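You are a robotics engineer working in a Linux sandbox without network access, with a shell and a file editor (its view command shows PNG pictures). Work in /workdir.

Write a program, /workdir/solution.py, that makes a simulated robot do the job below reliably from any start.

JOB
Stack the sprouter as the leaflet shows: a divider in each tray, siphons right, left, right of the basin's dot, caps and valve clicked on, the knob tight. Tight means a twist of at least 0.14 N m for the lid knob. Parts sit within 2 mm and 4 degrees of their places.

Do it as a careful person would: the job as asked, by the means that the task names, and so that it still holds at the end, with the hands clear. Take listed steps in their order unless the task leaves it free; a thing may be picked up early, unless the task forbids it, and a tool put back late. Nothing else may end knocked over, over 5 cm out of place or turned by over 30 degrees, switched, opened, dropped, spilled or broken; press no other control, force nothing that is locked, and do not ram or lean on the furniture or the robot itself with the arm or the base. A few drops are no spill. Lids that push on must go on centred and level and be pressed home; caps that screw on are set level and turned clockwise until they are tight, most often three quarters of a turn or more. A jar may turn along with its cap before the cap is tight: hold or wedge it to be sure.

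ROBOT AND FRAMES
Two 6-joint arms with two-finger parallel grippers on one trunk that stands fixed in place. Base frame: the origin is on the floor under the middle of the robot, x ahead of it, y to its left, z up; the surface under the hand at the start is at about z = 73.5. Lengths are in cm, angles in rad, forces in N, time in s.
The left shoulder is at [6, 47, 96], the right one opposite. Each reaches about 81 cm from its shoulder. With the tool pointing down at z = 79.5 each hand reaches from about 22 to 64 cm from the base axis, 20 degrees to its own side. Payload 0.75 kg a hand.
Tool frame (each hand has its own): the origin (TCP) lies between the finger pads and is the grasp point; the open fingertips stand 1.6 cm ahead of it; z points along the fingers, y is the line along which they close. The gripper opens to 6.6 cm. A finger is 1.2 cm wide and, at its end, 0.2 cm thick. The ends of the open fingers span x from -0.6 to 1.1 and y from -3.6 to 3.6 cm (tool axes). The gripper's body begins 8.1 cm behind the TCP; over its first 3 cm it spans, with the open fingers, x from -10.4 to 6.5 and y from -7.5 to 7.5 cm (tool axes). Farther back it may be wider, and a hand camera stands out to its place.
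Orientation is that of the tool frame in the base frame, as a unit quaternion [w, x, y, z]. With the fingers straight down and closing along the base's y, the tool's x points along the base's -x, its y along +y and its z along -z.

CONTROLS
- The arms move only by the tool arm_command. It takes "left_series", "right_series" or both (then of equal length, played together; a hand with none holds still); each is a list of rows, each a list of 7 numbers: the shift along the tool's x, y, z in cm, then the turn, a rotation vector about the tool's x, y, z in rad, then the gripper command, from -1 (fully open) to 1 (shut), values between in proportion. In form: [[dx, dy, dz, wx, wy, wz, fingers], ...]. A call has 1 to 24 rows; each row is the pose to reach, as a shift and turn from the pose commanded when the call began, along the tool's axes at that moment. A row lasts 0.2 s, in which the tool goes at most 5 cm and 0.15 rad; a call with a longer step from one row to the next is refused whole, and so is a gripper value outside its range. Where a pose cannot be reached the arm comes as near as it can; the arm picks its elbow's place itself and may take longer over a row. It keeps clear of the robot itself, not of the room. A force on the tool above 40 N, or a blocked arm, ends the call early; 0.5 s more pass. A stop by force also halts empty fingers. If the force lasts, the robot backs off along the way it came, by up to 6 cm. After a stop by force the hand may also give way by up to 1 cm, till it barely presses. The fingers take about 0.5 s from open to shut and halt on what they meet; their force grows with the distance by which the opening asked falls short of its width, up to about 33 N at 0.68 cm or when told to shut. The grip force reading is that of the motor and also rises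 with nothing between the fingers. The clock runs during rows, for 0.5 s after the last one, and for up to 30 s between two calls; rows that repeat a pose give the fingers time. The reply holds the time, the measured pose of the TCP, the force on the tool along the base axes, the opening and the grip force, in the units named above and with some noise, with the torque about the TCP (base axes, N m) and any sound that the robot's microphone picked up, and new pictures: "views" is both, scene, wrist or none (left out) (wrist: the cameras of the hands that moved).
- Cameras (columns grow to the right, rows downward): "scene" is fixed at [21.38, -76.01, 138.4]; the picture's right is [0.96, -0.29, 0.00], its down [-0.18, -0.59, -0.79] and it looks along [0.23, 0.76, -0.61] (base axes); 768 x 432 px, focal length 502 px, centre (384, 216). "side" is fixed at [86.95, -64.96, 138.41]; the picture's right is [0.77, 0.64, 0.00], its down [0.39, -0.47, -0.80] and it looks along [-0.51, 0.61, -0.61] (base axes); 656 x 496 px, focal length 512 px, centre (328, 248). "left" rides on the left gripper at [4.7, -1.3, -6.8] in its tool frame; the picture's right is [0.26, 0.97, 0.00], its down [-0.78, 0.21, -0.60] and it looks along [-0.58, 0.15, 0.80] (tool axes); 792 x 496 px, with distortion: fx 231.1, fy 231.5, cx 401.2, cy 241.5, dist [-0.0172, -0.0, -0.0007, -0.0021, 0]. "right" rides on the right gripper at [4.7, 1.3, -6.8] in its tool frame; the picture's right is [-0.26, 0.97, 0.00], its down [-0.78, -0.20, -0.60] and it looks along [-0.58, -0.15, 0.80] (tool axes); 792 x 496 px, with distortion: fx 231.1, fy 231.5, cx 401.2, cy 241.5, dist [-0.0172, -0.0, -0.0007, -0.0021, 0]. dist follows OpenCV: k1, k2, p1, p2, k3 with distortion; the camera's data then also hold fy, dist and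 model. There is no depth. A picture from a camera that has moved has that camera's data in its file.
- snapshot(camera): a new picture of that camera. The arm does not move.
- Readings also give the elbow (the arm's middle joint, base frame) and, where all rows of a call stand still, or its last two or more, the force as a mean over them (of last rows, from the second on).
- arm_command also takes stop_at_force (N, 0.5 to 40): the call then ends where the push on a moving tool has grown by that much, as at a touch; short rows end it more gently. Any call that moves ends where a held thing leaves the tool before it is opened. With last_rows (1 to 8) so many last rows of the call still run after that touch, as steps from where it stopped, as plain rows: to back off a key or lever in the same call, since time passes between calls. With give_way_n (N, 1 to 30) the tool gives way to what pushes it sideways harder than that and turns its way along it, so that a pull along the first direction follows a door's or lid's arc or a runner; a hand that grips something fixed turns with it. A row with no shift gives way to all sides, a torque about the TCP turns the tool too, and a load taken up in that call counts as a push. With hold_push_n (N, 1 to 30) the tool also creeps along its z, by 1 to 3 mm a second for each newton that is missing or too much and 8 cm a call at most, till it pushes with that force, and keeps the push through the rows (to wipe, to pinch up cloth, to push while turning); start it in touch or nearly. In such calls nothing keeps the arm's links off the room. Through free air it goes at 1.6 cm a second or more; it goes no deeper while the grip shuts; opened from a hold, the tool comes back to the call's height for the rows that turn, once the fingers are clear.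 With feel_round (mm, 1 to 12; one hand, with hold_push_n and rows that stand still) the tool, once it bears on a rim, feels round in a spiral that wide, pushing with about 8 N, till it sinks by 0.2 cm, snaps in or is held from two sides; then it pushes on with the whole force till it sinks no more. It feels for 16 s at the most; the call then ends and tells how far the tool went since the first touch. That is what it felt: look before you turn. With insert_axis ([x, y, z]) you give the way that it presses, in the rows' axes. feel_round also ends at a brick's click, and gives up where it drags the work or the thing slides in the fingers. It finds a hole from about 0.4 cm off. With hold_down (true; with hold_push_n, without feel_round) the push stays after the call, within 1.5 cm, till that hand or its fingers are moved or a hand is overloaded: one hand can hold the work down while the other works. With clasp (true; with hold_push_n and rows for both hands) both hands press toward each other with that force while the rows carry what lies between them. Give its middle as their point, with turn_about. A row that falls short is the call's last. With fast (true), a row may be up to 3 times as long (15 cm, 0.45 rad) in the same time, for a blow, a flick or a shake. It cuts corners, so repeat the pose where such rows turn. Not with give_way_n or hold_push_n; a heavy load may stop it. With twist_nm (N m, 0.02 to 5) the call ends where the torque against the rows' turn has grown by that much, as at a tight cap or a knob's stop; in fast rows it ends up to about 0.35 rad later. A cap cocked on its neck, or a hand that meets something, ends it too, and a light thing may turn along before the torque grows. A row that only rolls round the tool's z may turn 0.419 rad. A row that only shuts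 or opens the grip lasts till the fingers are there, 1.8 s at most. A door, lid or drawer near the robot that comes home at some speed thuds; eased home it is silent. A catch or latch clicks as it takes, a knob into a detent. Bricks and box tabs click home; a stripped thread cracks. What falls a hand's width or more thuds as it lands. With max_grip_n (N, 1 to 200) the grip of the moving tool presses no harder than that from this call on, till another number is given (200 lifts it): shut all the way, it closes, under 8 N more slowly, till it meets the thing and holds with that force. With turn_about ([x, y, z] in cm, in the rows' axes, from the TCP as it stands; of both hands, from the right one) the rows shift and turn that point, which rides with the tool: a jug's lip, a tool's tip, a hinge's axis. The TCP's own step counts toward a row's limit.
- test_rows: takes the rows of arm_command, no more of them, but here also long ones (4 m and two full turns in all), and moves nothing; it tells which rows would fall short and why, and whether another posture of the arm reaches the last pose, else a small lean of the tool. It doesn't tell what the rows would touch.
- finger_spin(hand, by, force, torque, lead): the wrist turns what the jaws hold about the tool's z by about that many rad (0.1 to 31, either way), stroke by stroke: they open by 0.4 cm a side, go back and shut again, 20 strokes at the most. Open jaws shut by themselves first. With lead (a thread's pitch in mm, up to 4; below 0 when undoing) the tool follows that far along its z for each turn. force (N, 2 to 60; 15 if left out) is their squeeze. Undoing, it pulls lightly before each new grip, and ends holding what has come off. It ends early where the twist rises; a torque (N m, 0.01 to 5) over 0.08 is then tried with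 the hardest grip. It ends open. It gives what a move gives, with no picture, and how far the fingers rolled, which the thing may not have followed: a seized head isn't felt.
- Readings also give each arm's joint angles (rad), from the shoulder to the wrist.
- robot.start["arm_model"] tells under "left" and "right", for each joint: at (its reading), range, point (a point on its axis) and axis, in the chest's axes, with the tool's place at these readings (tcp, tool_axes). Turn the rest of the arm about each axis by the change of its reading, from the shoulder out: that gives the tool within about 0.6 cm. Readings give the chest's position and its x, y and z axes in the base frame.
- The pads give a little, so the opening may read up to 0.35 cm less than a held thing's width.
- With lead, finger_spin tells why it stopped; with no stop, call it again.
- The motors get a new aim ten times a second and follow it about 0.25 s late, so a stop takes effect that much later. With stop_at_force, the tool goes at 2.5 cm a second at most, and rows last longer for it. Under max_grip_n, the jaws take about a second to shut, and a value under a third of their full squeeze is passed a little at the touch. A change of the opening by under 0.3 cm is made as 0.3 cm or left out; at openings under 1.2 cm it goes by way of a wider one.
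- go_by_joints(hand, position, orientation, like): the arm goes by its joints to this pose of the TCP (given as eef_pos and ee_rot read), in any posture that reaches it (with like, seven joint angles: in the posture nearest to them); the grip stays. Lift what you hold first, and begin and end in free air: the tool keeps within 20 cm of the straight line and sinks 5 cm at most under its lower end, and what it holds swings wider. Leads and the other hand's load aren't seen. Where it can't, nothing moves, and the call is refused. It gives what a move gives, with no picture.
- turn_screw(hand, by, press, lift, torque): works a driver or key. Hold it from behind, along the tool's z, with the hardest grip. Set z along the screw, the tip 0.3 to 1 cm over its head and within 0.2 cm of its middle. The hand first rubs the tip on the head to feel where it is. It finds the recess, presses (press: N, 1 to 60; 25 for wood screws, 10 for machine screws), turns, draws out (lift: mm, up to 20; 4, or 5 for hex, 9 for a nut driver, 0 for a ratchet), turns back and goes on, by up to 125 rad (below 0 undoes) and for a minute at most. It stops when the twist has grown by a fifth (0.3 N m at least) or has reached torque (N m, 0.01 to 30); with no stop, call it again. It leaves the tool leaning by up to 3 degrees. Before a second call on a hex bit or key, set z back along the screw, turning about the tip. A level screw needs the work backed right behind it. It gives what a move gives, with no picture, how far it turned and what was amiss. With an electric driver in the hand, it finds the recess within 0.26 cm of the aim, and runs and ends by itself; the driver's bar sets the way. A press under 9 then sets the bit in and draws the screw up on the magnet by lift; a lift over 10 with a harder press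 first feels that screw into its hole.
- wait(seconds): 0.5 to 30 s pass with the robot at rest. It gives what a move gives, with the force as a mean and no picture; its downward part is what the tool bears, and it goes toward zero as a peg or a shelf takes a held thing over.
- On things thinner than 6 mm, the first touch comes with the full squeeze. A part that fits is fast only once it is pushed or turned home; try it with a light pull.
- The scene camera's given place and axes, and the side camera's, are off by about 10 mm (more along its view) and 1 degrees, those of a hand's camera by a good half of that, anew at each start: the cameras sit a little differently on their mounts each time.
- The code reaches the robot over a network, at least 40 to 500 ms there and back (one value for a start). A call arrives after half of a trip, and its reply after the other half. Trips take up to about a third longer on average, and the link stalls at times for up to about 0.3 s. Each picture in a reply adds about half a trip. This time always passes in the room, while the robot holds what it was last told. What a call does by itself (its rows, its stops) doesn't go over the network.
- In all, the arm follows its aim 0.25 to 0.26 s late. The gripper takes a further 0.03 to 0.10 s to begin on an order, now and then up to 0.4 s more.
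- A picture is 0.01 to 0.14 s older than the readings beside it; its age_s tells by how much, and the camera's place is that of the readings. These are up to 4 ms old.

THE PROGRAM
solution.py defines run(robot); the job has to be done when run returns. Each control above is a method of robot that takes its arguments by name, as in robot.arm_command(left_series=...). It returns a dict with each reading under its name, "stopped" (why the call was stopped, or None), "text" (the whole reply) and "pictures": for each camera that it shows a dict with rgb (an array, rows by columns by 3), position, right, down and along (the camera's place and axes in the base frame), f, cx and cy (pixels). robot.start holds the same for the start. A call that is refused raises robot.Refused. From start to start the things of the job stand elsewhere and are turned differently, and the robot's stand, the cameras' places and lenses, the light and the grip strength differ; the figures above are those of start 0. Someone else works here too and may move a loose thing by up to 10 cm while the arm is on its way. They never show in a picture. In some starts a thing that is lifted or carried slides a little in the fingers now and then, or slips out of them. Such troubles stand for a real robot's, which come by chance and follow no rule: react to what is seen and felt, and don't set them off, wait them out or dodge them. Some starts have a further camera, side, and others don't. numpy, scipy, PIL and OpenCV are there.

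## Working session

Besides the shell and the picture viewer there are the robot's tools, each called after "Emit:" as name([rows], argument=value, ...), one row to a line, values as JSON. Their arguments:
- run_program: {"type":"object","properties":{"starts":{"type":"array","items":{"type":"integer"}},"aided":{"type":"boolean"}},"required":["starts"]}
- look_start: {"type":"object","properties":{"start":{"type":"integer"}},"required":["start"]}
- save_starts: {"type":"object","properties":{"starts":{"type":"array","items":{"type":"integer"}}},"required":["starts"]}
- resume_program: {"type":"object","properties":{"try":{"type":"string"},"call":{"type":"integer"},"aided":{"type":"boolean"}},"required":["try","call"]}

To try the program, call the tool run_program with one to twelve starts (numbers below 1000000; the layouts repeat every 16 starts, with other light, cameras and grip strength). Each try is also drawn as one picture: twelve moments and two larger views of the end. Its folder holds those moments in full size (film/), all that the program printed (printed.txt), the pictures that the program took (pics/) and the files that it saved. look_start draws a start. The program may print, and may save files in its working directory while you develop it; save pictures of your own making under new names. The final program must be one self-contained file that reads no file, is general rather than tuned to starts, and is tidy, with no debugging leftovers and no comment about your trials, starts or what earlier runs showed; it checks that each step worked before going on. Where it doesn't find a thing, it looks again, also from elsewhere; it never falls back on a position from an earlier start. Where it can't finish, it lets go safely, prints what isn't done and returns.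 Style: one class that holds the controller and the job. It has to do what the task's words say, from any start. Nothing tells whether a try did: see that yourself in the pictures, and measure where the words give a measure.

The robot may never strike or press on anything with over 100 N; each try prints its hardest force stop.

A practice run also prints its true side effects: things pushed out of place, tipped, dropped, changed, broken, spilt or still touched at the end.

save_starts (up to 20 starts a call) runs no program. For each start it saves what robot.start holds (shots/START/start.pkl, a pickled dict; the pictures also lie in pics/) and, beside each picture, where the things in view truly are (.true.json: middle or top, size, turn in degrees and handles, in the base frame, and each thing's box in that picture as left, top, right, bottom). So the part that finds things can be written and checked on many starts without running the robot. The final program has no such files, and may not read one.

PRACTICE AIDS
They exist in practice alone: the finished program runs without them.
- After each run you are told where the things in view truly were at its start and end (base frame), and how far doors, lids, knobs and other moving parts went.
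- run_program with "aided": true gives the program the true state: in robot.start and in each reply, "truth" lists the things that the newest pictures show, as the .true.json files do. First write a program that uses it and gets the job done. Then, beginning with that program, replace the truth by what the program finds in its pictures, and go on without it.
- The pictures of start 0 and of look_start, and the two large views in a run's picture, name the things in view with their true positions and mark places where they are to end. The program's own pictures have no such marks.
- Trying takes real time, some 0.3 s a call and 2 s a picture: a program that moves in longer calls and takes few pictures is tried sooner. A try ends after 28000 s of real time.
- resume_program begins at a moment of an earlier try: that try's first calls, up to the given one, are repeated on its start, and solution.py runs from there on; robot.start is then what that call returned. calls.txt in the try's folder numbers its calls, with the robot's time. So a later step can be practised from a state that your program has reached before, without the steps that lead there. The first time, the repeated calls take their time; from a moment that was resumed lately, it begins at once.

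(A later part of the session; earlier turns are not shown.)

```bash
cd /workdir; cat src/e_move.py src/f_plan.py
```

```text
    # ---- Moving ----

    def note(self, reply):
        """Takes over the readings of a reply."""
        self.reply = reply
        self.heard += ''.join(line for line in reply['text'].splitlines() if line.startswith('heard'))
        for hand in HANDS:
            w, x, y, z = reply[hand + '_ee_rot']
            self.read[hand] = frame(reply[hand + '_eef_pos'], Rotation.from_quat([x, y, z, w]).as_matrix())
        return reply

    def pose(self, hand):
        return self.true_pose(hand, self.read[hand])

    def joints(self, hand):
        return joints_for(hand, self.read[hand])

    def opening(self, hand):
        return self.reply[hand + '_grip_width']

    def view(self, hand):
        """The picture of the last move."""
        return self.make_view(hand, self.reply['pictures'][hand], self.read[hand], self.opening(hand))

    def joints_at(self, hand, pose, exact=True):
        """The joint readings at which the tool really is at a pose, or None where it is too far."""
        stand, offsets, sag, wrist = self.errors[hand].reshape(4, 6)
        joints = joints_for(hand, frame(SHOULDER[hand]) @ inv(pose_of(stand)) @ frame(-SHOULDER[hand])
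                            @ pose @ inv(pose_of(wrist)))
        if joints is None:
            return None
        result = joints - offsets
        for _ in range(2 * exact):
            result = joints - offsets - sag * weight_torques(hand, result)
        return result

    def strain(self, hand, pose):
        return strain_of(self.joints_at(hand, pose, False))

    def jump(self, hand, aim):
        """Goes to a commanded pose by the joints, after which the commanded pose is known."""
        x, y, z, w = Rotation.from_matrix(aim[:3, :3]).as_quat()
        self.note(self.robot.go_by_joints(hand=hand, position=aim[:3, 3].tolist(), orientation=[w, x, y, z]))
        self.aim[hand] = aim
        self.adrift.discard(hand)

    def command(self, hand, aims, look=False, **options):
        """Sends commanded poses as rows."""
        while aims:
            chunk, aims = aims[:20], aims[20:]
            rows = [[*step_of(inv(self.aim[hand]) @ aim).tolist(), self.grip[hand]] for aim in chunk]
            views = 'wrist' if look and not aims else 'none'
            self.note(self.robot.arm_command(**{hand + '_series': rows}, views=views, **options))
            self.aim[hand] = chunk[-1]
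            if self.reply['stopped']:
                self.lose_aim(hand)
                break
        return self.reply

    def lose_aim(self, hand):
        """Notes that the robot has taken the measured pose for the commanded one."""
        self.aim[hand] = self.read[hand]
        self.adrift.add(hand)

    def aim_for(self, hand, joints, ways, push=0.):
        """The aims with which the joints come to rest at these angles, after moving these ways."""
        weight, friction = self.extra_lag[hand]
        return joints - lag_of(hand, joints, ways, push) - weight - ways * friction

    def steer(self, hand, legs, **options):
        """Takes the joints' aims through legs, each an end and a pace in cm a row."""
        last, aims = joints_for(hand, self.aim[hand]), [self.aim[hand]]
        for index, (end, pace) in enumerate(legs, 1):
            for count in range(1, 200):
                shares = 1 - (1 - np.arange(1, count + 1) / count) ** (1.5 if index == len(legs) else 1)
                leg = [tool_pose(hand, last + (end - last) * share) for share in shares]
                steps = np.array([step_of(inv(a) @ b) for a, b in zip(aims[-1:] + leg, leg)])
                if norm(steps[:, :3], axis=1).max() < pace and norm(steps[:, 3:], axis=1).max() < min(.145, pace / 12):
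                    break
            aims, last = aims + leg, end
        self.command(hand, aims[1:] + aims[-1:], **options)

    def drive(self, hand, *goals, pace=4.5, free=True, **options):
        """Takes the joints through goals, allowing for their lag, and learns that lag in free air.

        Each leg begins by taking up the friction; a joint that is to stay rests in the middle of it.
        """
        joints, legs = self.joints(hand), []
        for goal in goals:
            ways = np.sign(goal - joints) * (abs(goal - joints) > LEAST_MOVE)
            far, goal = abs(goal - joints) > .01, np.where(ways, goal, joints)
            legs += [(self.aim_for(hand, joints, ways), 4.5), (self.aim_for(hand, goal, ways), pace)]
            joints = goal
        self.steer(hand, legs, **options)
        if self.reply['stopped']:
            raise Mishap('the arm was stopped')
        if free and hand not in self.adrift:
            miss = np.clip(self.joints(hand) - joints, -.012, .012) * far * [.08, .2, .1, .1, .12, .1]
            self.extra_lag[hand] += [miss, miss * ways]

    def move(self, hand, *poses, **options):
        """Takes the tool through true poses."""
        goals = [self.joints_at(hand, pose) for pose in poses]
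        if any(goal is None for goal in goals):
            raise Mishap('a pose is out of reach')
        self.drive(hand, *goals, **options)

    def rise(self, hand, height, **options):
        start = self.pose(hand)
        self.move(hand, self.lifted(hand, start, start[2, 3] + height), pace=1.2, **options)

    def pitched(self, hand, pose, height):
        """The pose that the shoulder alone raises by a height."""
        joints = self.joints_at(hand, pose)
        if joints is None:
            raise Mishap('a pose is out of reach')
        return self.true_pose(hand, None, joints=joints - PITCH * height / norm(pose[:2, 3] - SHOULDER[hand][:2]))

    def fine_joints(self, hand, pose, point):
        """The joints that bring a point of the tool, and its heading, to a pose, with waist and elbow kept still."""
        joints, used = self.joints(hand), PITCH + WRIST > 0
        for _ in range(4):
            now = self.true_pose(hand, None, joints=joints)
            miss = np.r_[carried(pose, point) - carried(now, point), turn_of(pose @ inv(now))[2]]
            rolls = [link[2, axis] for link, axis in zip(link_poses(hand, joints), AXES)]
            joints[used] += np.linalg.solve(np.vstack([jacobian(hand, joints, carried(now, point)), rolls])[:, used], miss)
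        return joints

    def trim(self, hand, pose, point):
        """Sets the wrist so that the shoulder alone brings a point of the tool to its place at a pose."""
        for effort in range(4):
            change = (self.fine_joints(hand, pose, point) - self.joints(hand)) * WRIST
            change *= abs(change) > [1, 1, 1, .003, .003, .007]
            if not change.any():
                break
            self.drive(hand, self.joints(hand) + change + .0012 * effort * np.sign(change), pace=1)

    def push(self, hand, force):
        """Presses straight down from where the tool bears on something."""
        self.steer(hand, [(self.aim_for(hand, self.joints(hand), PITCH, force), .5)] * 2)

    def rub(self, hand, point, radius):
        """Takes a point of the tool once round a level circle, by the wrist alone."""
        aim = joints_for(hand, self.aim[hand])
        levers = jacobian(hand, aim, carried(self.aim[hand], point))[:2, 3:5]
        circle = np.linalg.solve(levers, rings((radius, 0))[::2, :2].T).T
        self.command(hand, [tool_pose(hand, aim + [0, 0, 0, *turn, 0]) for turn in [*circle, circle[0], (0, 0)]])

    def roll(self, hand, angle, pace=.1, **options):
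        """Turns the tool clockwise about its own axis, by the last joint alone."""
        angles = np.linspace(0, angle, int(abs(angle) / pace) + 2)[1:]
        return self.command(hand, [self.aim[hand] @ spun(share) for share in [*angles, angle]], **options)

    def set_fingers(self, hand, opening):
        self.grip[hand] = 1 - 2 * opening / FULL_OPENING
        self.command(hand, [self.aim[hand]] * 3)

    # ---- Keeping clear ----

    def ground_under(self, points):
        return self.table + sampled(self.ground, (points[:, 1::-1] - PLAN[0, 0, ::-1]) / CELL)

    def gap(self, hand, pose, opening, spared=()):
        """How far the hand at this pose, and what it holds, stay from the other parts, the platform and the ground."""
        points, held = hand_points(round(opening, 1)), self.held[hand]
        if held and held not in spared:
            sides = [np.linspace(-size / 2, size / 2, 2 + int(size / 1.5)) for size in KINDS[held.kind].size]
            points = np.vstack([points, carried(held.in_hand, block(*sides))])
        body, grazing, points = points[:, 2] < -6.2, .5 * (points[:, 2] > .7), carried(pose, points)
        others = [part for part in self.parts if part is not held and part not in spared]
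        return min(gap_between(points[~body], others), gap_between(points[body], others) - .6,
                   norm(np.maximum(points[:, ::2] - PLATFORM, 0), axis=1).min() - 2,
                   (points[:, 2] - self.ground_under(points) + grazing - .3 * body).min())

    def lifted(self, hand, pose, height):
        """The pose raised to a height, and drawn in towards the shoulder as far as the reach demands."""
        pose = raised(pose, max(0, height - pose[2, 3]))
        inward = frame(unit((SHOULDER[hand] - pose[:3, 3] + 20 * pose[:3, 2]) * [1, 1, 0]))
        for _ in range(20):
            joints = self.joints_at(hand, pose, False)
            if joints is not None and joints[2] > WORKING[2, 0]:
                break
            pose = inward @ pose
        return pose

    def way_is_clear(self, hand, way, margin):
        joints = [self.joints_at(hand, pose, False) for pose in way]
        for a, b in zip(joints, joints[1:]):
            count = 2 + int(abs(b - a) @ [50, 50, 40, 25, 25, 12] / 4)
            if any(self.gap(hand, self.true_pose(hand, None, joints=between), self.opening(hand)) < margin
                   for between in np.linspace(a, b, count)[1:]):
                return False
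        return True

    def travel(self, hand, goal, **options):
        """Goes to a pose by the lowest way that is clear: straight, or up, across and down."""
        if hand in self.adrift:
            self.jump(hand, self.aim[hand])
        start = self.pose(hand)
        margin = min(2, *(self.gap(hand, pose, self.opening(hand)) - .4 for pose in (start, goal)))
        low = max(start[2, 3], goal[2, 3])
        ways = [[start, goal]] + [[start, self.lifted(hand, start, height), self.lifted(hand, goal, height), goal]
                                  for height in np.arange(low, max(low + 6, self.table + 40), 3)]
        for way in ways:
            if self.way_is_clear(hand, way, margin):
                self.move(hand, *way[1:], pace=3.5 if self.held[hand] else 4.7, **options)
                return
        raise Mishap('no clear way')

    # ---- Measuring ----

    def look(self, hand, pose):
        self.travel(hand, pose, look=True)
        return self.view(hand)

    def blank(self, hand):
        """A view that tells what the fingers and their load will leave clear."""
        blank = Record(**vars(self.latest[hand]))
        blank.opening, blank.load = FULL_OPENING * (1 - self.grip[hand]) / 2, self.load(hand)
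        if self.held[hand]:
            blank.opening = self.opening(hand)
        self.place_view(blank)
        return blank

    def seen_share(self, blank, pose, points):
        """How much of the outline of these points the camera would see with the tool at a pose."""
        points = outline(carried(inv(pose @ self.mount[blank.hand]), points), 24)[0]
        return (sampled(blank.clear, pixels(blank.lens, points), cv2.BORDER_CONSTANT) * (points[:, 2] > 2)).mean()

    def viewpoints(self, hand, part, near):
        """Two tool poses close to near that show much of a part, from different sides."""
        steps = np.arange(-3, 4) * (5 if KINDS[part.kind].size[1] > 5 else 2.5)
        blank, points, options = self.blank(hand), carried(part.pose, KINDS[part.kind].edges[0][0]), []
        tips = [(np.eye(4), 1)]
        if self.held[hand] and self.held[hand].kind in TIERS:
            tips += [(spun(angle, axis), .6) for angle in (.35, -.35) for axis in (0, 1)]
        for shift, (tip, ease) in product(block(steps, steps, [4, 7, 10, 14]), tips):
            pose = frame(shift) @ near @ tip
            ray = (pose @ self.mount[hand])[:3, 3] - part.pose[:3, 3]
            worth = ease * self.seen_share(blank, pose, points) ** 3 * unit(ray)[2] / (norm(ray) + 5) / (norm(shift) + 25)
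            options.append((worth, unit(ray), pose))
        chosen = []
        for _, ray, pose in sorted(options, key=first, reverse=True):
            if (all(ray @ other < np.cos(22 * DEG) for _, other in chosen) and self.strain(hand, pose) < 9
                    and self.gap(hand, pose, blank.opening) > 2):
                chosen.append((pose, ray))
            if len(chosen) == 2:
                break
        return sorted((pose for pose, _ in chosen), key=lambda pose: -norm(pose[:3, 3] - near[:3, 3]))

    def peek(self, hand, points, cameras):
        """A list with one picture of the points, from the best of these places for the camera, or an empty one."""
        blank, joints, options = self.blank(hand), self.joints(hand), []
        for (rank, camera), yaw, lean in product(enumerate(cameras), np.arange(0, 360, 30) * DEG, (0, .35, .7)):
            pose = leaning((0, 0, 0), yaw, lean, heading(camera - SHOULDER[hand]))
            pose = frame(camera - (pose @ self.mount[hand])[:3, 3]) @ pose
            strain = self.strain(hand, pose)
            if strain < 9:
                effort = abs(self.joints_at(hand, pose, False) - joints).sum()
                options.append((3 * rank + effort + strain - 60 * self.seen_share(blank, pose, points), pose))
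        poses = (pose for _, pose in sorted(options, key=first) if self.gap(hand, pose, blank.opening) > 1.5)
        return [self.look(hand, pose) for pose in islice(poses, 1)]

    def refine(self, kind, pose, views, shift=.4, tilt=.03):
        """Fits a part near a pose; one that rests about level is set level."""
        found = self.rate(kind, pose, views, [shift, shift, shift / 2, tilt, tilt, shift / (3 if kind in ROUND else 8)])
        place, axis = found.pose[:3, 3], found.pose[:3, 2]
        if kind in ROUND and not .2 < abs(axis[2]) < .98:
            pose = along(place, unit(axis * [1, 1, 0]) if abs(axis[2]) < .5 else UP * np.sign(axis[2]))
        elif tilt_of(found.pose) < 1.2 * DEG or kind == 'divider' and abs(found.pose[2, 1]) < .02 and axis[2] > .98:
            pose = frame(place) @ spun(heading(found.pose[:3, 1]) - np.pi / 2)
        else:
            return found
        return self.rate(kind, pose, views, [.15, .15, .15, .001, .001, .03], search=False)

    def orient(self, part, views):
        """Turns a part's frame so that it fits the basin's dot, a tray's post, or a round part's hole."""
        def contrast(pose, spot, around, facing):
            values = []
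            for view in views:
                if unit(view.camera[:3, 3] - carried(pose, spot[0])) @ pose[:3, :3] @ facing > .35:
                    colour = 'light' if part.kind in ROUND else 'white'
                    inner, outer = (self.shown(view, colour, carried(pose, points)) for points in (spot, around))
                    if len(inner) == len(spot) and len(outer) > 1:
                        values.append(np.log((inner.mean() + 10) / (np.median(outer) + 10)))
            return values

        if part.kind in ROUND:
            end = -KINDS[part.kind].size[2] / 2
            spot, around = rings((.12, end))[::4], rings((.63 if part.kind == 'cap' else .78, end))[::4]
            poses = [along(part.pose[:3, 3], sign * part.pose[:3, 2]) for sign in (1, -1)]
            darkness = [contrast(pose, spot, around, -UP) for pose in poses]
            merits = [-np.mean(values) if values else HOLE for values in darkness]
        elif part.kind in ('basin', 'tray'):
            poses = [part.pose @ spun(quarter * np.pi / 2) for quarter in range(4)]
            if part.kind == 'basin':
                spot = block([-.15, .15], [-6.3], [-.15, .15])
                merits = [max(contrast(pose, spot, block([-2, -1.5, 1.5, 2], [-6.3], [0]), [0, -1, 0]), default=0)
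                          for pose in poses]
            else:
                spot = block([SIPHON], [0], [-.4, -.1, .2])
                merits = [-np.median(contrast(pose, spot, block([1, 3], [-2, 2], [-1]), UP) or 0) for pose in poses]
        else:
            return True
        part.pose = poses[np.argmax(merits)]
        self.last_merits = merits
        return max(merits) - sorted(merits)[-2] > .1

    # ---- Planning ----

    @staticmethod
    def grasps(kind, hand, leans):
        """The ways to hold a part: the tool's pose in the part's frame, the opening to come with, and a cost."""
        def hold(point, yaw, lean, depth):
            return frame(point) @ spun(yaw * DEG) @ spun(lean * DEG, 1) @ DOWN @ frame((-TIP, 0, depth - FINGER[0][0]))

        size = KINDS[kind].size
        if kind in BOXES:
            wall, flip = KINDS[kind].solids[0][0], 180 * (hand == 'left')
            return [Record(pose=spun(side * np.pi / 2) @ hold((offset, wall, size[2] / 2 - 1), flip, lean, .9),
                           opening=2.8, cost=(lean / 20) ** 2 + abs(offset) / 3)
                    for side, offset, lean in product(range(4), (0, 2, -2), leans)
                    if kind != 'tray' or offset or side % 2]
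        if kind == 'divider':
            return [Record(pose=hold((0, offset, .3), yaw, lean, .7), opening=1.6, cost=(lean / 20) ** 2 + abs(offset) / 2)
                    for yaw, offset, lean in product((90, 270), (0, 1.5, -1.5, 3, -3), leans)]
        if kind == 'lid':
            return [Record(pose=hold((0, 0, .1), yaw, lean, .6), opening=3.8, cost=(lean / 20) ** 2)
                    for yaw, lean in product(range(0, 360, 30), leans)]
        if 0 in leans:
            height = {'cap': .3, 'valve': .6, 'knob': .7}[kind]
            poses = [(hold((0, 0, height), 0, lean, .6), size[0], lean) for lean in leans]
        else:
            poses = [(hold((0, 0, 0), yaw, sign * lean, size[0] / 2 - .5), size[0], lean - leans[0])
                     for (yaw, sign), lean in product(((0, 1), (180, -1)), leans)]
        if 90 in leans:
            poses += [(spun(np.pi / 2, 1) @ hold((0, 0, 0), yaw, 0, size[0] / 2 - .5), size[2], 40) for yaw in (90, 270)]
        return [Record(pose=pose, opening=width + room, cost=(lean / 20) ** 2 + cost)
                for (pose, width, lean), (room, cost) in product(poses, ((1.8, 0), (1.1, 1.5)))]

    def plan(self, part, goals, leans=LEANS, hands=HANDS):
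        """The easiest hand, grasp and goal with which the part can be both taken and set down, or None."""
        def easiest(poses):
            tools = [(pose @ grasp.pose, pose) for pose in poses]
            options = [(self.strain(hand, raised(tool, 4)), tool, pose) for tool, pose in tools if tool[2, 2] < -.55]
            best = np.inf, None
            for strain, tool, pose in sorted(options, key=first):
                if strain < best[0] and self.strain(hand, tool) < np.inf:
                    gap = min(self.gap(hand, raised(tool, height), grasp.opening, [part]) for height in (0, 2))
                    crowding = 0 if gap > .2 else 12 - 30 * gap if gap > -.2 else np.inf
                    best = min(best, (strain + crowding, pose), key=first)
            return best

        starts = turns(part.pose, 12) if part.kind in ROUND and abs(part.pose[2, 2]) > .7 else [part.pose]
        options = [(grasp.cost, hand, grasp) for hand in hands for grasp in self.grasps(part.kind, hand, leans)]
        best, least = None, np.inf
        for cost, hand, grasp in sorted(options, key=first):
            if cost < least:
                taking, start = easiest(starts)
                setting, goal = easiest(goals) if cost + taking / 2 < least else (np.inf, None)
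                if cost + taking / 2 + setting < least:
                    least = cost + taking / 2 + setting
                    best = Record(hand=hand, grasp=grasp, start=start, goal=goal, cost=least)
        return best
```

```bash
cd /workdir; cat src/g_start.py src/h_handle.py
```

```text
    # ---- Getting to know the robot and the table ----

    def park(self, hand):
        self.travel(hand, leaning((28, 45 * SIDE[hand], 102)))

    def survey(self, hand):
        """Pictures of the hand's half of the table."""
        views = []
        for x, y, lean in SURVEY:
            self.move(hand, leaning((x, y * SIDE[hand], 102), -15 * DEG * SIDE[hand], lean * DEG), look=True)
            views.append(self.view(hand))
        return views

    def circle(self, hand, target):
        """Pictures of a place from all round, in varied postures."""
        views = []
        for x, y, z, aside, roll in CIRCLE:
            place = target + [x, y * SIDE[hand], z]
            ray, options = unit(target - place), []
            for column, angle in product((aside, -aside, .9, -.9), np.arange(0, 2 * np.pi, .1)):
                towards = Rotation.align_vectors([ray], [unit(np.array([column, -.55, 1]))])[0].as_matrix()
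                pose = frame(place, rot(ray * angle) @ towards) @ inv(self.mount[hand])
                joints, points = self.joints_at(hand, pose, False), carried(pose, hand_points(FULL_OPENING))
                if strain_of(joints) < 9 and abs(joints[3]) < 1.3 and (points[:, 2] > target[2] + 8).all() and (
                        points[:, 0] < target[0] + 13).all():
                    options.append((abs(joints[5] + SIDE[hand] * roll) + .3 * (column != aside), pose))
            if options:
                self.move(hand, min(options, key=first)[1], look=True)
                views.append(self.view(hand))
        return views

    def calibrate(self):
        """Finds the cameras' places and the arms' errors from the fingers and from pictures of the basin."""
        views, rough = [], [1.5, 1.5, 1, .04, .04, .08]
        for hand in HANDS:
            self.jump(hand, leaning((28, 45 * SIDE[hand], 102)))
        for hand in HANDS:
            own = self.survey(hand)
            self.park(hand)
            self.balance(hand, own)
            self.find_mount(hand, own)
            views += own
        for view in views:
            self.place_view(view)
        basin = max(self.hints('basin', views, self.table + 2, 3),
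                    key=lambda pose: sum(view.sighting.support - .5 for view in views if self.sight(view, pose, rough)),
                    default=None)
        if basin is None:
            raise Mishap('the basin was not found')
        for hand in HANDS:
            views += self.circle(hand, basin[:3, 3])
            self.park(hand)
        for spread in (rough, [.5, .5, .5, .02, .02, .02], [.3, .3, .3, .02, .02, .02]):
            if sum(bool(self.sight(view, basin, spread)) for view in views) < 6:
                raise Mishap('the basin was not seen well enough')
            basin = self.adjust_arms(views, basin)
        self.table = basin[2, 3] - 2
        return basin, views

    def take_stock(self, basin, views):
        """Finds the ground and all the parts."""
        self.map_ground(views)
        self.parts = [Record(kind='basin', pose=basin, sought=False)]
        for kind, count in COUNTS.items():
            if kind != 'basin':
                self.parts += self.find(kind, views, count, self.parts)
        for part in self.parts:
            self.orient(part, self.views_on(part.pose[:3, 3], views, len(views) if part.kind == 'basin' else 6))
        self.map_obstacles()
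        for kind, count in COUNTS.items():
            self.lost += [Record(kind=kind, pose=frame((45, 0, 0))) for _ in range(count - len(self.loose(kind)))]
        self.parts += self.lost

    # ---- Finding parts again ----

    def use(self, hand):
        """Gets the other arm out of the way, and opens the empty fingers."""
        other = HANDS[hand == 'left']
        if abs(self.read[other][1, 3]) < 40 or self.read[other][2, 3] < 97:
            self.park(other)
        if not self.held[hand]:
            self.grip[hand] = -1.

    @staticmethod
    def nearest_hand(place):
        return min(HANDS, key=lambda hand: norm(place[:2] - SHOULDER[hand][:2]))

    def top_tier(self):
        return [part for part in self.stack if part.kind in TIERS][-1]

    def place_part(self, part, pose):
        """Notes where a part is; the stack moves as one."""
        shift = pose @ inv(part.pose)
        for member in self.stack if part in self.stack and part.kind in TIERS else [part]:
            member.pose = shift @ member.pose

    def miss(self, part, trouble='is not where it was'):
        """The mishap of a part that has to be searched for."""
        self.lost.append(part)
        return Mishap(f'the {part.kind} {trouble}')

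    def confirm(self, part, views, **options):
        """Takes a part's pose from views that have to show it near its noted place."""
        found = self.refine(part.kind, part.pose, views, **options) if views else None
        if not views or found.seen < .2 or found.support < KINDS[part.kind].crisp * (.45 if part.sought else .6):
            raise self.miss(part)
        self.place_part(part, found.pose)

    def locate(self, hand, part, near):
        """Measures a part from two sides, close to a tool pose."""
        views = [self.look(hand, pose) for pose in self.viewpoints(hand, part, near)]
        self.confirm(part, views)
        return views

    def recognise(self, part, views):
        """Looks for a lost part in the views: at its noted place, on the ground, and in or on the stack."""
        size = KINDS[part.kind].size
        others = [other for other in self.parts if other not in self.lost and other not in self.stack]
        fits = [self.refine(part.kind, part.pose, views, .8, .08)] if part.pose[2, 3] > self.table else []
        if part in self.stack and part.kind in TIERS:
            fits += self.find(part.kind, views, 1, others, part.pose[2, 3] - size[2] / 2)
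            fits = [found for found in fits if abs(found.pose[2, 3] - part.pose[2, 3]) < 1.5]
        else:
            fits += self.find(part.kind, views, 1, others + self.stack)
        if self.stack and part not in self.stack:
            tier = self.top_tier()
            level = tier.pose[2, 3] + (KINDS[tier.kind].size[2] / 2 - .7) * (1 if part.kind in TIERS else -1)
            fits += [found for found in self.find(part.kind, views, 1, [], level)
                     if norm(found.pose[:2, 3] - tier.pose[:2, 3]) < 6 and not any(
                         norm(found.pose[:3, 3] - member.pose[:3, 3]) < 1 for member in self.stack)]
        best = max(fits, key=lambda found: found.score, default=None)
        if not best or best.score < .55 * KINDS[part.kind].crisp:
            return False
        if self.stack == [part] and norm(best.pose[:3, 3] - part.pose[:3, 3]) > 2:
            self.stack.clear()
        ways = turns(best.pose, 4 if part.kind in TIERS else 1)
        self.place_part(part, max(ways, key=lambda pose: pose[:3, 0] @ part.pose[:3, 0]))
        if part.kind != 'basin' and part not in self.stack:
            self.orient(part, self.views_on(part.pose[:3, 3], views, 6))
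        return True

    def search(self, part):
        """Looks for a lost part from above, first round its last place, then all over the table."""
        last, views = part.pose[:3, 3] * [1, 1, 0], []
        for place in [last, *sorted(SWEEP, key=lambda place: norm(place - last))]:
            tops = [tier.pose[2, 3] for tier in self.stack if norm(tier.pose[:2, 3] - place[:2]) < 9]
            hand, place = self.nearest_hand(place), place + max([self.table, *tops]) * UP
            self.use(hand)
            inward = heading(SHOULDER[hand] - place)
            for turn in (-1.3, 0, 1.3):
                cameras = [place + carried(spun(inward + turn), (out, 0, up)) for out, up in ((9, 25), (15, 28), (22, 30))]
                views += self.peek(hand, place + rings((11, 1)), cameras)
            if views and self.recognise(part, views[-9:]):
                part.sought = True
                self.lost = [other for other in self.lost if other is not part]
                return
        raise Mishap(f'the {part.kind} was not found')

    # ---- Handling ----

    def surround(self, part, plan):
        """Brings the open fingers round a part, with a last look on the way."""
        hand, grasp, part.pose = plan.hand, plan.grasp, plan.start
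        self.grip[hand] = 1 - 2 * grasp.opening / FULL_OPENING
        goal = part.pose @ grasp.pose
        self.travel(hand, self.lifted(hand, goal, goal[2, 3] + 5))
        self.move(hand, raised(goal, 2.6), pace=1, look=True)
        view = self.view(hand)
        self.confirm(part, [view], shift=.25, tilt=.01)
        if norm(np.cross(part.pose[:3, 3] - plan.start[:3, 3], unit(view.camera[:3, 3] - part.pose[:3, 3]))) > .45:
            raise Mishap(f'the {part.kind} has moved')
        part.pose = plan.start
        self.move(hand, goal, pace=1)
        if self.pose(hand)[2, 3] > goal[2, 3] + .3:
            self.move(hand, raised(goal, -.15), pace=1, free=False)
        if self.pose(hand)[2, 3] > goal[2, 3] + .6:
            raise self.miss(part)
        self.trim(hand, raised(goal, self.pose(hand)[2, 3] - goal[2, 3]), np.array([TIP, 0, 1]))

    def take(self, part, goals, leans=LEANS):
        """Measures and grips a part so that it can be brought to one of the goals."""
        plan = self.plan(part, goals, leans)
        if plan:
            self.use(plan.hand)
            views = self.locate(plan.hand, part, plan.start @ plan.grasp.pose)
            if part.kind == 'tray' or part.kind in ROUND and abs(part.pose[2, 2]) > .7:
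                self.orient(part, views)
            plan = self.plan(part, goals, leans, [plan.hand])
        if not plan:
            raise self.miss(part, 'cannot be taken as it seems to lie')
        self.surround(part, plan)
        self.set_fingers(plan.hand, 0)
        if self.opening(plan.hand) < .1:
            raise self.miss(part)
        # The pads centre the part and square it up, but for the turn of the lid about its stud.
        off = step_of(inv(self.pose(plan.hand)) @ part.pose @ plan.grasp.pose) * [1, 0, 1, 0, 1, part.kind == 'lid']
        part.in_hand, part.width = pose_of(off) @ inv(plan.grasp.pose), self.opening(plan.hand)
        self.held[plan.hand] = part
        return plan

    def lift(self, hand):
        self.rise(hand, 4, look=True)
        self.check_hold(hand)

    def check_grip(self, hand):
        """Makes sure that the part is still between the fingers."""
        part = self.held[hand]
        if self.opening(hand) < max(.1, part.width - .5):
            part.pose, self.held[hand] = self.pose(hand) @ part.in_hand, None
            raise self.miss(part)

    def check_hold(self, hand):
        """Measures, in the last move's picture, how the part sits between the fingers."""
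        self.check_grip(hand)
        part, view = self.held[hand], self.view(hand)
        view.load = None
        self.place_view(view)
        if part.kind in ROUND:
            view.clear |= np.uint8(cv2.dilate(self.layer(view, KINDS[part.kind].colour, True), np.ones((9, 9))))
        spread = [.15, .003, .2, .001, .03, .01 if part.kind == 'lid' else .001]
        fits = [(self.fit(part.kind, view.tool @ raised(part.in_hand, slip), [view], spread, HELD_EDGES.get(part.kind),
                          axes=view.tool[:3, :3]), odds) for slip, odds in SLIPS[:2 if part.kind in ROUND else 3]]
        found = self.last_hold = max(fits, key=lambda fit: fit[0].support * fit[1])[0]
        if found.support > .5 * KINDS[part.kind].crisp:
            part.in_hand = inv(view.tool) @ found.pose

    def let_go(self, hand):
        """Eases the arm, opens the fingers a little and draws them up."""
        part, self.held[hand] = self.held[hand], None
        part.pose = self.pose(hand) @ part.in_hand
        self.drive(hand, self.joints(hand), free=False)
        self.set_fingers(hand, self.opening(hand) + 1.2)
        self.rise(hand, 5, free=False)

    def set_down(self, hand, goal):
        """Sets the held part down at a pose on the ground."""
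        part = self.held[hand]
        self.travel(hand, raised(goal, 3) @ inv(part.in_hand), look=True)
        self.check_hold(hand)
        self.move(hand, raised(goal, 1) @ inv(part.in_hand), pace=1)
        self.move(hand, raised(goal, -.4) @ inv(part.in_hand), pace=1, free=False)
        self.let_go(hand)
        part.pose = frame(part.pose[:3, 3] * [1, 1, 0] + goal[2, 3] * UP, goal[:3, :3])

    def shift(self, part, goals, leans=LEANS):
        """Moves a part to one of these poses on the ground."""
        plan = self.take(part, goals, leans)
        self.lift(plan.hand)
        self.set_down(plan.hand, plan.goal)

    # ---- Making room ----

    def free_places(self, kind, spared, margin):
        """Level poses on even ground where a part of this kind has room."""
        size = np.array(KINDS[kind].size)
        taken = np.uint8(self.top < 1) | cv2.dilate(np.uint8(self.ground > 1.01), np.ones((9, 9)))
        taken |= np.uint8(cv2.morphologyEx(self.ground, cv2.MORPH_GRADIENT, np.ones((2, 2))) > .5)
        for part in self.parts:
            if part not in spared:
                cells = (carried(part.pose, corners(part.kind))[:, 1::-1] - PLAN[0, 0, ::-1]) / CELL
                cv2.fillConvexPoly(taken, cv2.convexHull(cells.round().astype(np.int32)), 1)
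        offsets = np.arange(-30, 31) * CELL
        grid, poses = block(offsets, offsets, [0]).reshape(61, 61, 3), []
        for yaw in [0] if kind in ROUND else range(0, 180, 30) if kind == 'divider' else [0, -8, 8, -16, 16]:
            kernel = np.uint8((abs(carried(spun(-yaw * DEG), grid)) < size / 2 + margin).all(2))
            free = cv2.dilate(taken, kernel, borderValue=1)[::2, ::2] == 0
            poses += [frame((*place, self.table + ground + size[2] / 2)) @ spun(yaw * DEG)
                      for place, ground in zip(PLAN[::2, ::2][free], self.ground[::2, ::2][free])]
        return poses

    def places_for(self, part, cost):
        """A few free places for a part, apart from each other, the cheapest first."""
        places = []
        for pose in sorted(self.free_places(part.kind, [part], 1 if part.kind in TIERS else 2.5), key=cost):
            if len(places) < 10 and all(norm(pose[:2, 3] - other[:2, 3]) > 4 or part.kind == 'divider'
                                        and abs(pose[:3, 0] @ other[:3, 0]) < .7 for other in places):
                places.append(pose)
        return places

    def tell_ends(self, part):
        """Looks at both ends of a round part that lies, to tell which is open."""
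        hand, views = self.nearest_hand(part.pose[:3, 3]), []
        self.use(hand)
        for end in (1, -1):
            cameras = [part.pose[:3, 3] + height * (UP + end * part.pose[:3, 2]) for height in (11, 14, 17)]
            views += self.peek(hand, carried(part.pose, 1.5 * corners(part.kind)), cameras)
        self.confirm(part, views)
        self.orient(part, views)

    def ways_for(self, part, places):
        """The goals and leans with which a part can be stood upright, or else be laid so that it then can."""
        def handy(pose):
            return any(self.strain(hand, pose @ grasp.pose) < 1 and self.gap(hand, pose @ grasp.pose, grasp.opening, [part]) > .45
                       for grasp in self.grasps(part.kind, hand, (45,))[::2])

        if part.kind not in ROUND:
            return [([pose for place in places[:5] for pose in turns(place, 4)], LEANS)]
        size, hand = KINDS[part.kind].size, self.nearest_hand(part.pose[:3, 3])
        upright = [pose for place in places for pose in turns(place, 12)]
        if part.pose[2, 2] > .7:
            return [(upright[:60], LEANS)]
        lying = (along(pose[:3, 3] - (size[2] - size[0]) / 2 * UP, pose[:3, 0]) for pose in upright)
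        lying = list(islice(filter(handy, lying), 16))
        if part.pose[2, 2] > -.7:
            return [(upright[:60], (45, 41, 49)), (lying, (90, 70, 110))]
        return [(lying, (135, 131, 139)), ([pose @ DOWN for pose in upright[24:]], (180, 165, 195))]

    def set_aside(self, part, keep_off):
        """Stands a part upright, in easy reach and away from some places; it is turned over a quarter at a time."""
        def cost(pose):
            crowding = max(0, ROOM - norm(keep_off - pose[:2, 3], axis=1).min())
            return norm(pose[:2, 3] - part.pose[:2, 3]) + 2 * max(0, abs(min(reaches(pose)) - 42) - 7) + 20 * crowding

        for _ in range(5):
            if abs(part.pose[2, 2]) < .7:
                self.tell_ends(part)
            ways = self.ways_for(part, self.places_for(part, cost))
            plans = (self.plan(part, *way) for way in ways)
            costs = [plan.cost + 5 * rank if plan else np.inf for rank, plan in enumerate(plans)]
            self.shift(part, *ways[np.argmin(costs)])
            if part.pose[2, 2] > .7:
                return
        raise Mishap(f'the {part.kind} is not upright')

    def relay(self, part, goals):
        """Sets a part down between the arms, from where it can be brought to the goals."""
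        places = self.places_for(part, lambda pose: max(reaches(pose)))
        poses = [pose for place in places for pose in turns(place, 2 if part.kind == 'divider' else 4)]
        plans = filter(None, (self.plan(Record(kind=part.kind, pose=pose), goals) for pose in poses))
        self.shift(part, [plan.start for plan in sorted(plans, key=lambda plan: plan.cost)[:3]])
```

```bash
cd /workdir; cat src/i_job.py fin/z_run.py; cat dev/build.sh dev/x.sh
```

```text
    # ---- The job ----

    def loose(self, *kinds):
        return [part for part in self.parts if part.kind in kinds and part not in self.stack]

    def way_for(self, basin, spot):
        """The freest way on which to slide the basin to a spot, and the parts that stand in it."""
        shift, turn = spot[:3, 3] - basin.pose[:3, 3], turn_of(spot @ inv(basin.pose))[2]
        sides = np.linspace(-7, 7, 15)
        footprint, options = block(sides, sides, [-1.5, -.5]), []
        for across, round_ in product((1, 2, 4), (1, .5, 3)):
            way = [frame(shift * [share, share ** across, 0]) @ basin.pose @ spun(turn * share ** round_)
                   for share in np.linspace(0, 1, 9)[1:]]
            points = np.vstack([carried(pose, footprint) for pose in way])
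            blockers = [part for part in self.parts if part is not basin and gap_between(points, [part]) < .3]
            options.append(((self.ground_under(points) - self.table).sum() + 10 * len(blockers), way, blockers))
        return min(options, key=first)[1:]

    def spot_for(self, basin):
        """The free pose on the table at which the arms can best work over the basin."""
        def remoteness(pose):
            large, small, flat = (pose[:2, 3] - SHOULDER[hand][:2] for hand in hands)
            # A hand that holds a divider can lean only along it.
            wrist = min(norm(flat + way * pose[:2, 1]) for way in (13, -13))
            return (max(norm(large) - 4, norm(small)) + 3 * max(0, min(reaches(pose)) - UPRIGHT_REACH)
                    + 3 * max(0, wrist - UPRIGHT_REACH - 2))

        hands = [self.nearest_hand(np.median([part.pose[:3, 3] for part in self.loose(kind)], axis=0))
                 for kind in ('tray', 'cap', 'divider')]
        quarter = max(turns(np.eye(4), 4), key=lambda pose: pose[:3, 0] @ basin.pose[:3, 0])
        spots = self.free_places('basin', self.loose('basin', 'lid', *ROUND), .7)
        return min((pose @ quarter for pose in spots if pose[2, 3] < self.table + 2.5), key=remoteness)

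    def slide_basin(self):
        """Draws the heavy basin along the table to where both arms can work over it."""
        self.map_obstacles()
        basin, = self.loose('basin')
        spot = self.spot_for(basin)
        way, blockers = self.way_for(basin, spot)
        for part in blockers:
            self.set_aside(part, np.array([pose[:2, 3] for pose in way]))
        hand = self.take(basin, [spot]).hand
        way = [raised(pose, .2) @ inv(basin.in_hand) for pose in self.way_for(basin, spot)[0]]
        try:
            self.move(hand, *way, pace=1.5, free=False)
            short = (way[-1] - self.pose(hand))[:3, 3] * [1, 1, 0]
            self.move(hand, frame(np.clip(short, -.8, .8)) @ way[-1], pace=1.5, free=False)
        finally:
            self.let_go(hand)
        self.use(hand)
        basin.pose = frame(basin.pose[:3, 3] * [1, 1, 0] + spot[2, 3] * UP) @ spun(heading(basin.pose[:3, 0]))
        self.locate(hand, basin, way[-1])
        if norm(basin.pose[:2, 3] - spot[:2, 3]) > 1.2:
            raise Mishap('the basin did not get to its spot')
        self.stack.append(basin)

    def lay_out(self):
        """Stands the round parts upright and clear of the stack."""
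        spot = self.stack[0].pose[None, :2, 3]
        for part in self.loose(*ROUND):
            if part.pose[2, 2] < .9 or part.kind != 'cap' and 6 < norm(spot - part.pose[:2, 3]) < ROOM - 3:
                self.set_aside(part, spot)

    def height_over(self, hand, goal):
        return (self.pose(hand) @ self.held[hand].in_hand)[2, 3] - goal[2, 3]

    def hover(self, hand, base, relative):
        """Holds the part just over its place on a tier, and measures both there."""
        part = self.held[hand]
        views = self.locate(hand, base, base.pose @ relative @ inv(part.in_hand))
        self.check_hold(hand)
        entry = raised(base.pose @ relative, ENTRY[part.kind]) @ inv(part.in_hand)
        self.travel(hand, self.pitched(hand, entry, 4))
        self.move(hand, self.pitched(hand, entry, 1.4), pace=1, look=True)
        self.check_hold(hand)
        if part.kind not in TIERS:
            self.confirm(base, [views[-1], self.view(hand)], shift=.1, tilt=.005)

    def enter(self, hand, goal):
        """Lowers the part from its hover into or onto its place, and tells whether it went in."""
        part = self.held[hand]
        height, seated, size = ENTRY[part.kind], SEATED[part.kind], KINDS[part.kind].size[2]
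        tool, foot = goal @ inv(part.in_hand), carried(part.in_hand, (0, 0, -size / 2))
        self.trim(hand, raised(tool, height), foot)
        below = self.fine_joints(hand, raised(tool, height - (.6 if part.kind in ROUND else 1.3)), foot)
        self.drive(hand, np.where(PITCH, below, self.joints(hand)), pace=1, free=False)
        if part.kind in ROUND and self.height_over(hand, goal) > seated:
            self.rub(hand, foot, .2)
        if part.kind not in TIERS and self.height_over(hand, goal) < max(seated, height - .65):
            self.drive(hand, self.fine_joints(hand, raised(tool, -.6), foot), pace=1, free=False)
        return self.height_over(hand, goal) < seated

    def insert(self, hand, base, relative):
        """Puts the held part in its place on a tier; where it does not go in, it is measured and tried anew."""
        kind = self.held[hand].kind
        for probe in PROBES:
            self.hover(hand, base, relative)
            if self.enter(hand, frame(probe) @ base.pose @ relative) or 'snap' in self.heard:
                return
            self.rise(hand, ENTRY[kind] + 3, free=False)
        raise Mishap(f'the {kind} does not go in')

    def check_seat(self, hand, part, base, relative):
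        """Makes sure that a part that was let go sits in its place on a tier."""
        near = self.pose(hand)
        self.use(hand)
        part.pose = base.pose @ relative
        views = self.locate(hand, part, raised(near, -5))
        if part.kind not in TIERS:
            self.confirm(base, views, shift=.2, tilt=.01)
        goal = base.pose @ relative
        if part.kind in ROUND:
            off = (part.pose[:3, 3] - goal[:3, 3])[None]
        else:
            off = carried(inv(goal) @ part.pose, corners(part.kind)) - corners(part.kind)
        self.last_off = off
        # The ends of a divider are hidden in the slots that hold them.
        if off[:, 2].max() > .3 or abs(off[:, :1 if part.kind == 'divider' else 2]).max() > .35:
            raise Mishap(f'the {part.kind} does not sit in its place')

    def add(self, kind, place, side):
        """Brings the next part to the stack."""
        self.lay_out()
        base = self.top_tier()
        goals = turns(base.pose @ frame(place), 12 if kind in ROUND else 2 if kind == 'divider' else 4)
        if side:
            goals = [max(goals, key=lambda pose: side * pose[:3, 0] @ self.stack[0].pose[:3, 0])]
        part = min(self.loose(kind), key=lambda part: norm(part.pose[:2, 3] - base.pose[:2, 3]))
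        if not self.plan(part, goals):
            self.relay(part, goals)
        plan = self.take(part, goals)
        relative = inv(base.pose) @ plan.goal
        # A cap or valve that is part way on would take the tier along if it were lifted.
        if kind not in CLICKING or norm(part.pose[:3, 3] - plan.goal[:3, 3]) > .7:
            self.lift(plan.hand)
            self.insert(plan.hand, base, relative)
        for force in CLICK_FORCES:
            if kind in CLICKING and 'snap' not in self.heard:
                self.push(plan.hand, force)
        self.let_go(plan.hand)
        if kind not in CLICKING:
            self.check_seat(plan.hand, part, base, relative)
        elif 'snap' not in self.heard:
            raise Mishap(f'the {kind} did not click')
        part.pose, self.heard = base.pose @ relative, ''
        self.stack.append(part)

    def over_knob(self, knob):
        """The plan to take the knob with the wrist's axis on its own, at the start of a stroke."""
        hand = self.nearest_hand(knob.pose[:3, 3])
        grasp = self.grasps('knob', hand, (0,))[0]
        grasp.pose = grasp.pose @ frame((TIP, 0, .6)) @ pose_of(self.errors[hand][-6:])
        joints = self.joints_at(hand, knob.pose @ grasp.pose)
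        if joints is None:
            raise Mishap('the knob is out of reach')
        joints[5] = -STROKE / 2
        return Record(hand=hand, grasp=grasp, start=self.true_pose(hand, None, joints=joints) @ inv(grasp.pose))

    def stroke(self, knob, gently):
        """Grips the knob anew and turns it, with a push that keeps the stack still; tells whether it resisted."""
        plan = self.over_knob(knob)
        hand = plan.hand
        self.surround(knob, plan)
        self.set_fingers(hand, 0)
        if self.opening(hand) < 2.5:
            raise self.miss(knob)
        self.push(hand, 12)
        if gently:
            resisted = any(self.roll(hand, .02)[hand + '_moment'][2] > TIGHT for _ in range(30))
        else:
            resisted = any(self.roll(hand, STROKE / 3, twist_nm=.12)['stopped'] for _ in range(3))
        self.set_fingers(hand, plan.grasp.opening)
        self.rise(hand, 5, free=False)
        return resisted

    def tighten(self):
        """Screws the knob down in long strokes till it is snug, then in small steps till it is tight."""
        lid, knob = self.stack[-2:]
        plan = self.over_knob(knob)
        self.use(plan.hand)
        self.locate(plan.hand, lid, plan.start @ plan.grasp.pose)
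        knob.pose = raised(lid.pose @ frame(KNOB_HOME), .2)
        for _ in range(10):
            gently, self.snug = self.snug, self.stroke(knob, self.snug)
            if gently and self.snug:
                self.check_seat(plan.hand, knob, lid, frame(KNOB_HOME))
                self.tight = True
                return
        raise Mishap('the knob does not get tight')

    def recover(self):
        """After a mishap: draws the hands up, puts back what they hold, and finds what was lost."""
        for hand in HANDS:
            if self.held[hand]:
                self.check_grip(hand)
                self.set_down(hand, self.held[hand].pose)
            elif self.gap(hand, self.pose(hand), self.opening(hand)) < 1.5:
                self.set_fingers(hand, min(FULL_OPENING, self.opening(hand) + .6))
                self.rise(hand, 5, free=False)
        while self.lost:
            self.search(self.lost[0])

    def advance(self):
        """Does the next step of the job."""
        self.recover()
        if not self.parts:
            self.take_stock(*self.calibrate())
        elif not self.stack:
            self.slide_basin()
        elif len(self.stack) <= len(STEPS):
            self.add(*STEPS[len(self.stack) - 1])
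        else:
            self.tighten()

    def work(self):
        """Goes through the steps; after a mishap, a step is done again."""
        failures = []
        while not self.tight and failures.count(len(self.stack)) < TRIES:
            try:
                self.advance()
            except (Mishap, self.robot.Refused) as mishap:
                print('Mishap:', mishap)
                failures.append(len(self.stack))

    def withdraw(self):
        """Puts down what the hands still hold, and takes them clear of the table."""
        self.lost = []
        for step, *arguments in (self.recover,), (self.park, 'left'), (self.park, 'right'):
            try:
                step(*arguments)
            except (Mishap, self.robot.Refused) as mishap:
                print('Mishap:', mishap)

    def left_to_do(self):
        steps = ['place the basin', *(f'add a {kind}' for kind, _, _ in STEPS)][len(self.stack):]
        return steps + ['tighten the knob'] * (not self.tight)



def run(robot):
    sprouter = Sprouter(robot)
    sprouter.work()
    sprouter.withdraw()
    if not sprouter.tight:
        print('Not done:', ', '.join(sprouter.left_to_do()))
#!/bin/sh
cd /workdir; if [ -n "$1" ]; then cat src/*.py dev/harness.py $1 > solution.py; else cat src/*.py fin/z_run.py > solution.py; fi; python3 -m py_compile solution.py && wc -l solution.py
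#!/bin/sh
cd /workdir; cat exp/x.py exp/$1.py > /tmp/e.py; dev/build.sh /tmp/e.py
```

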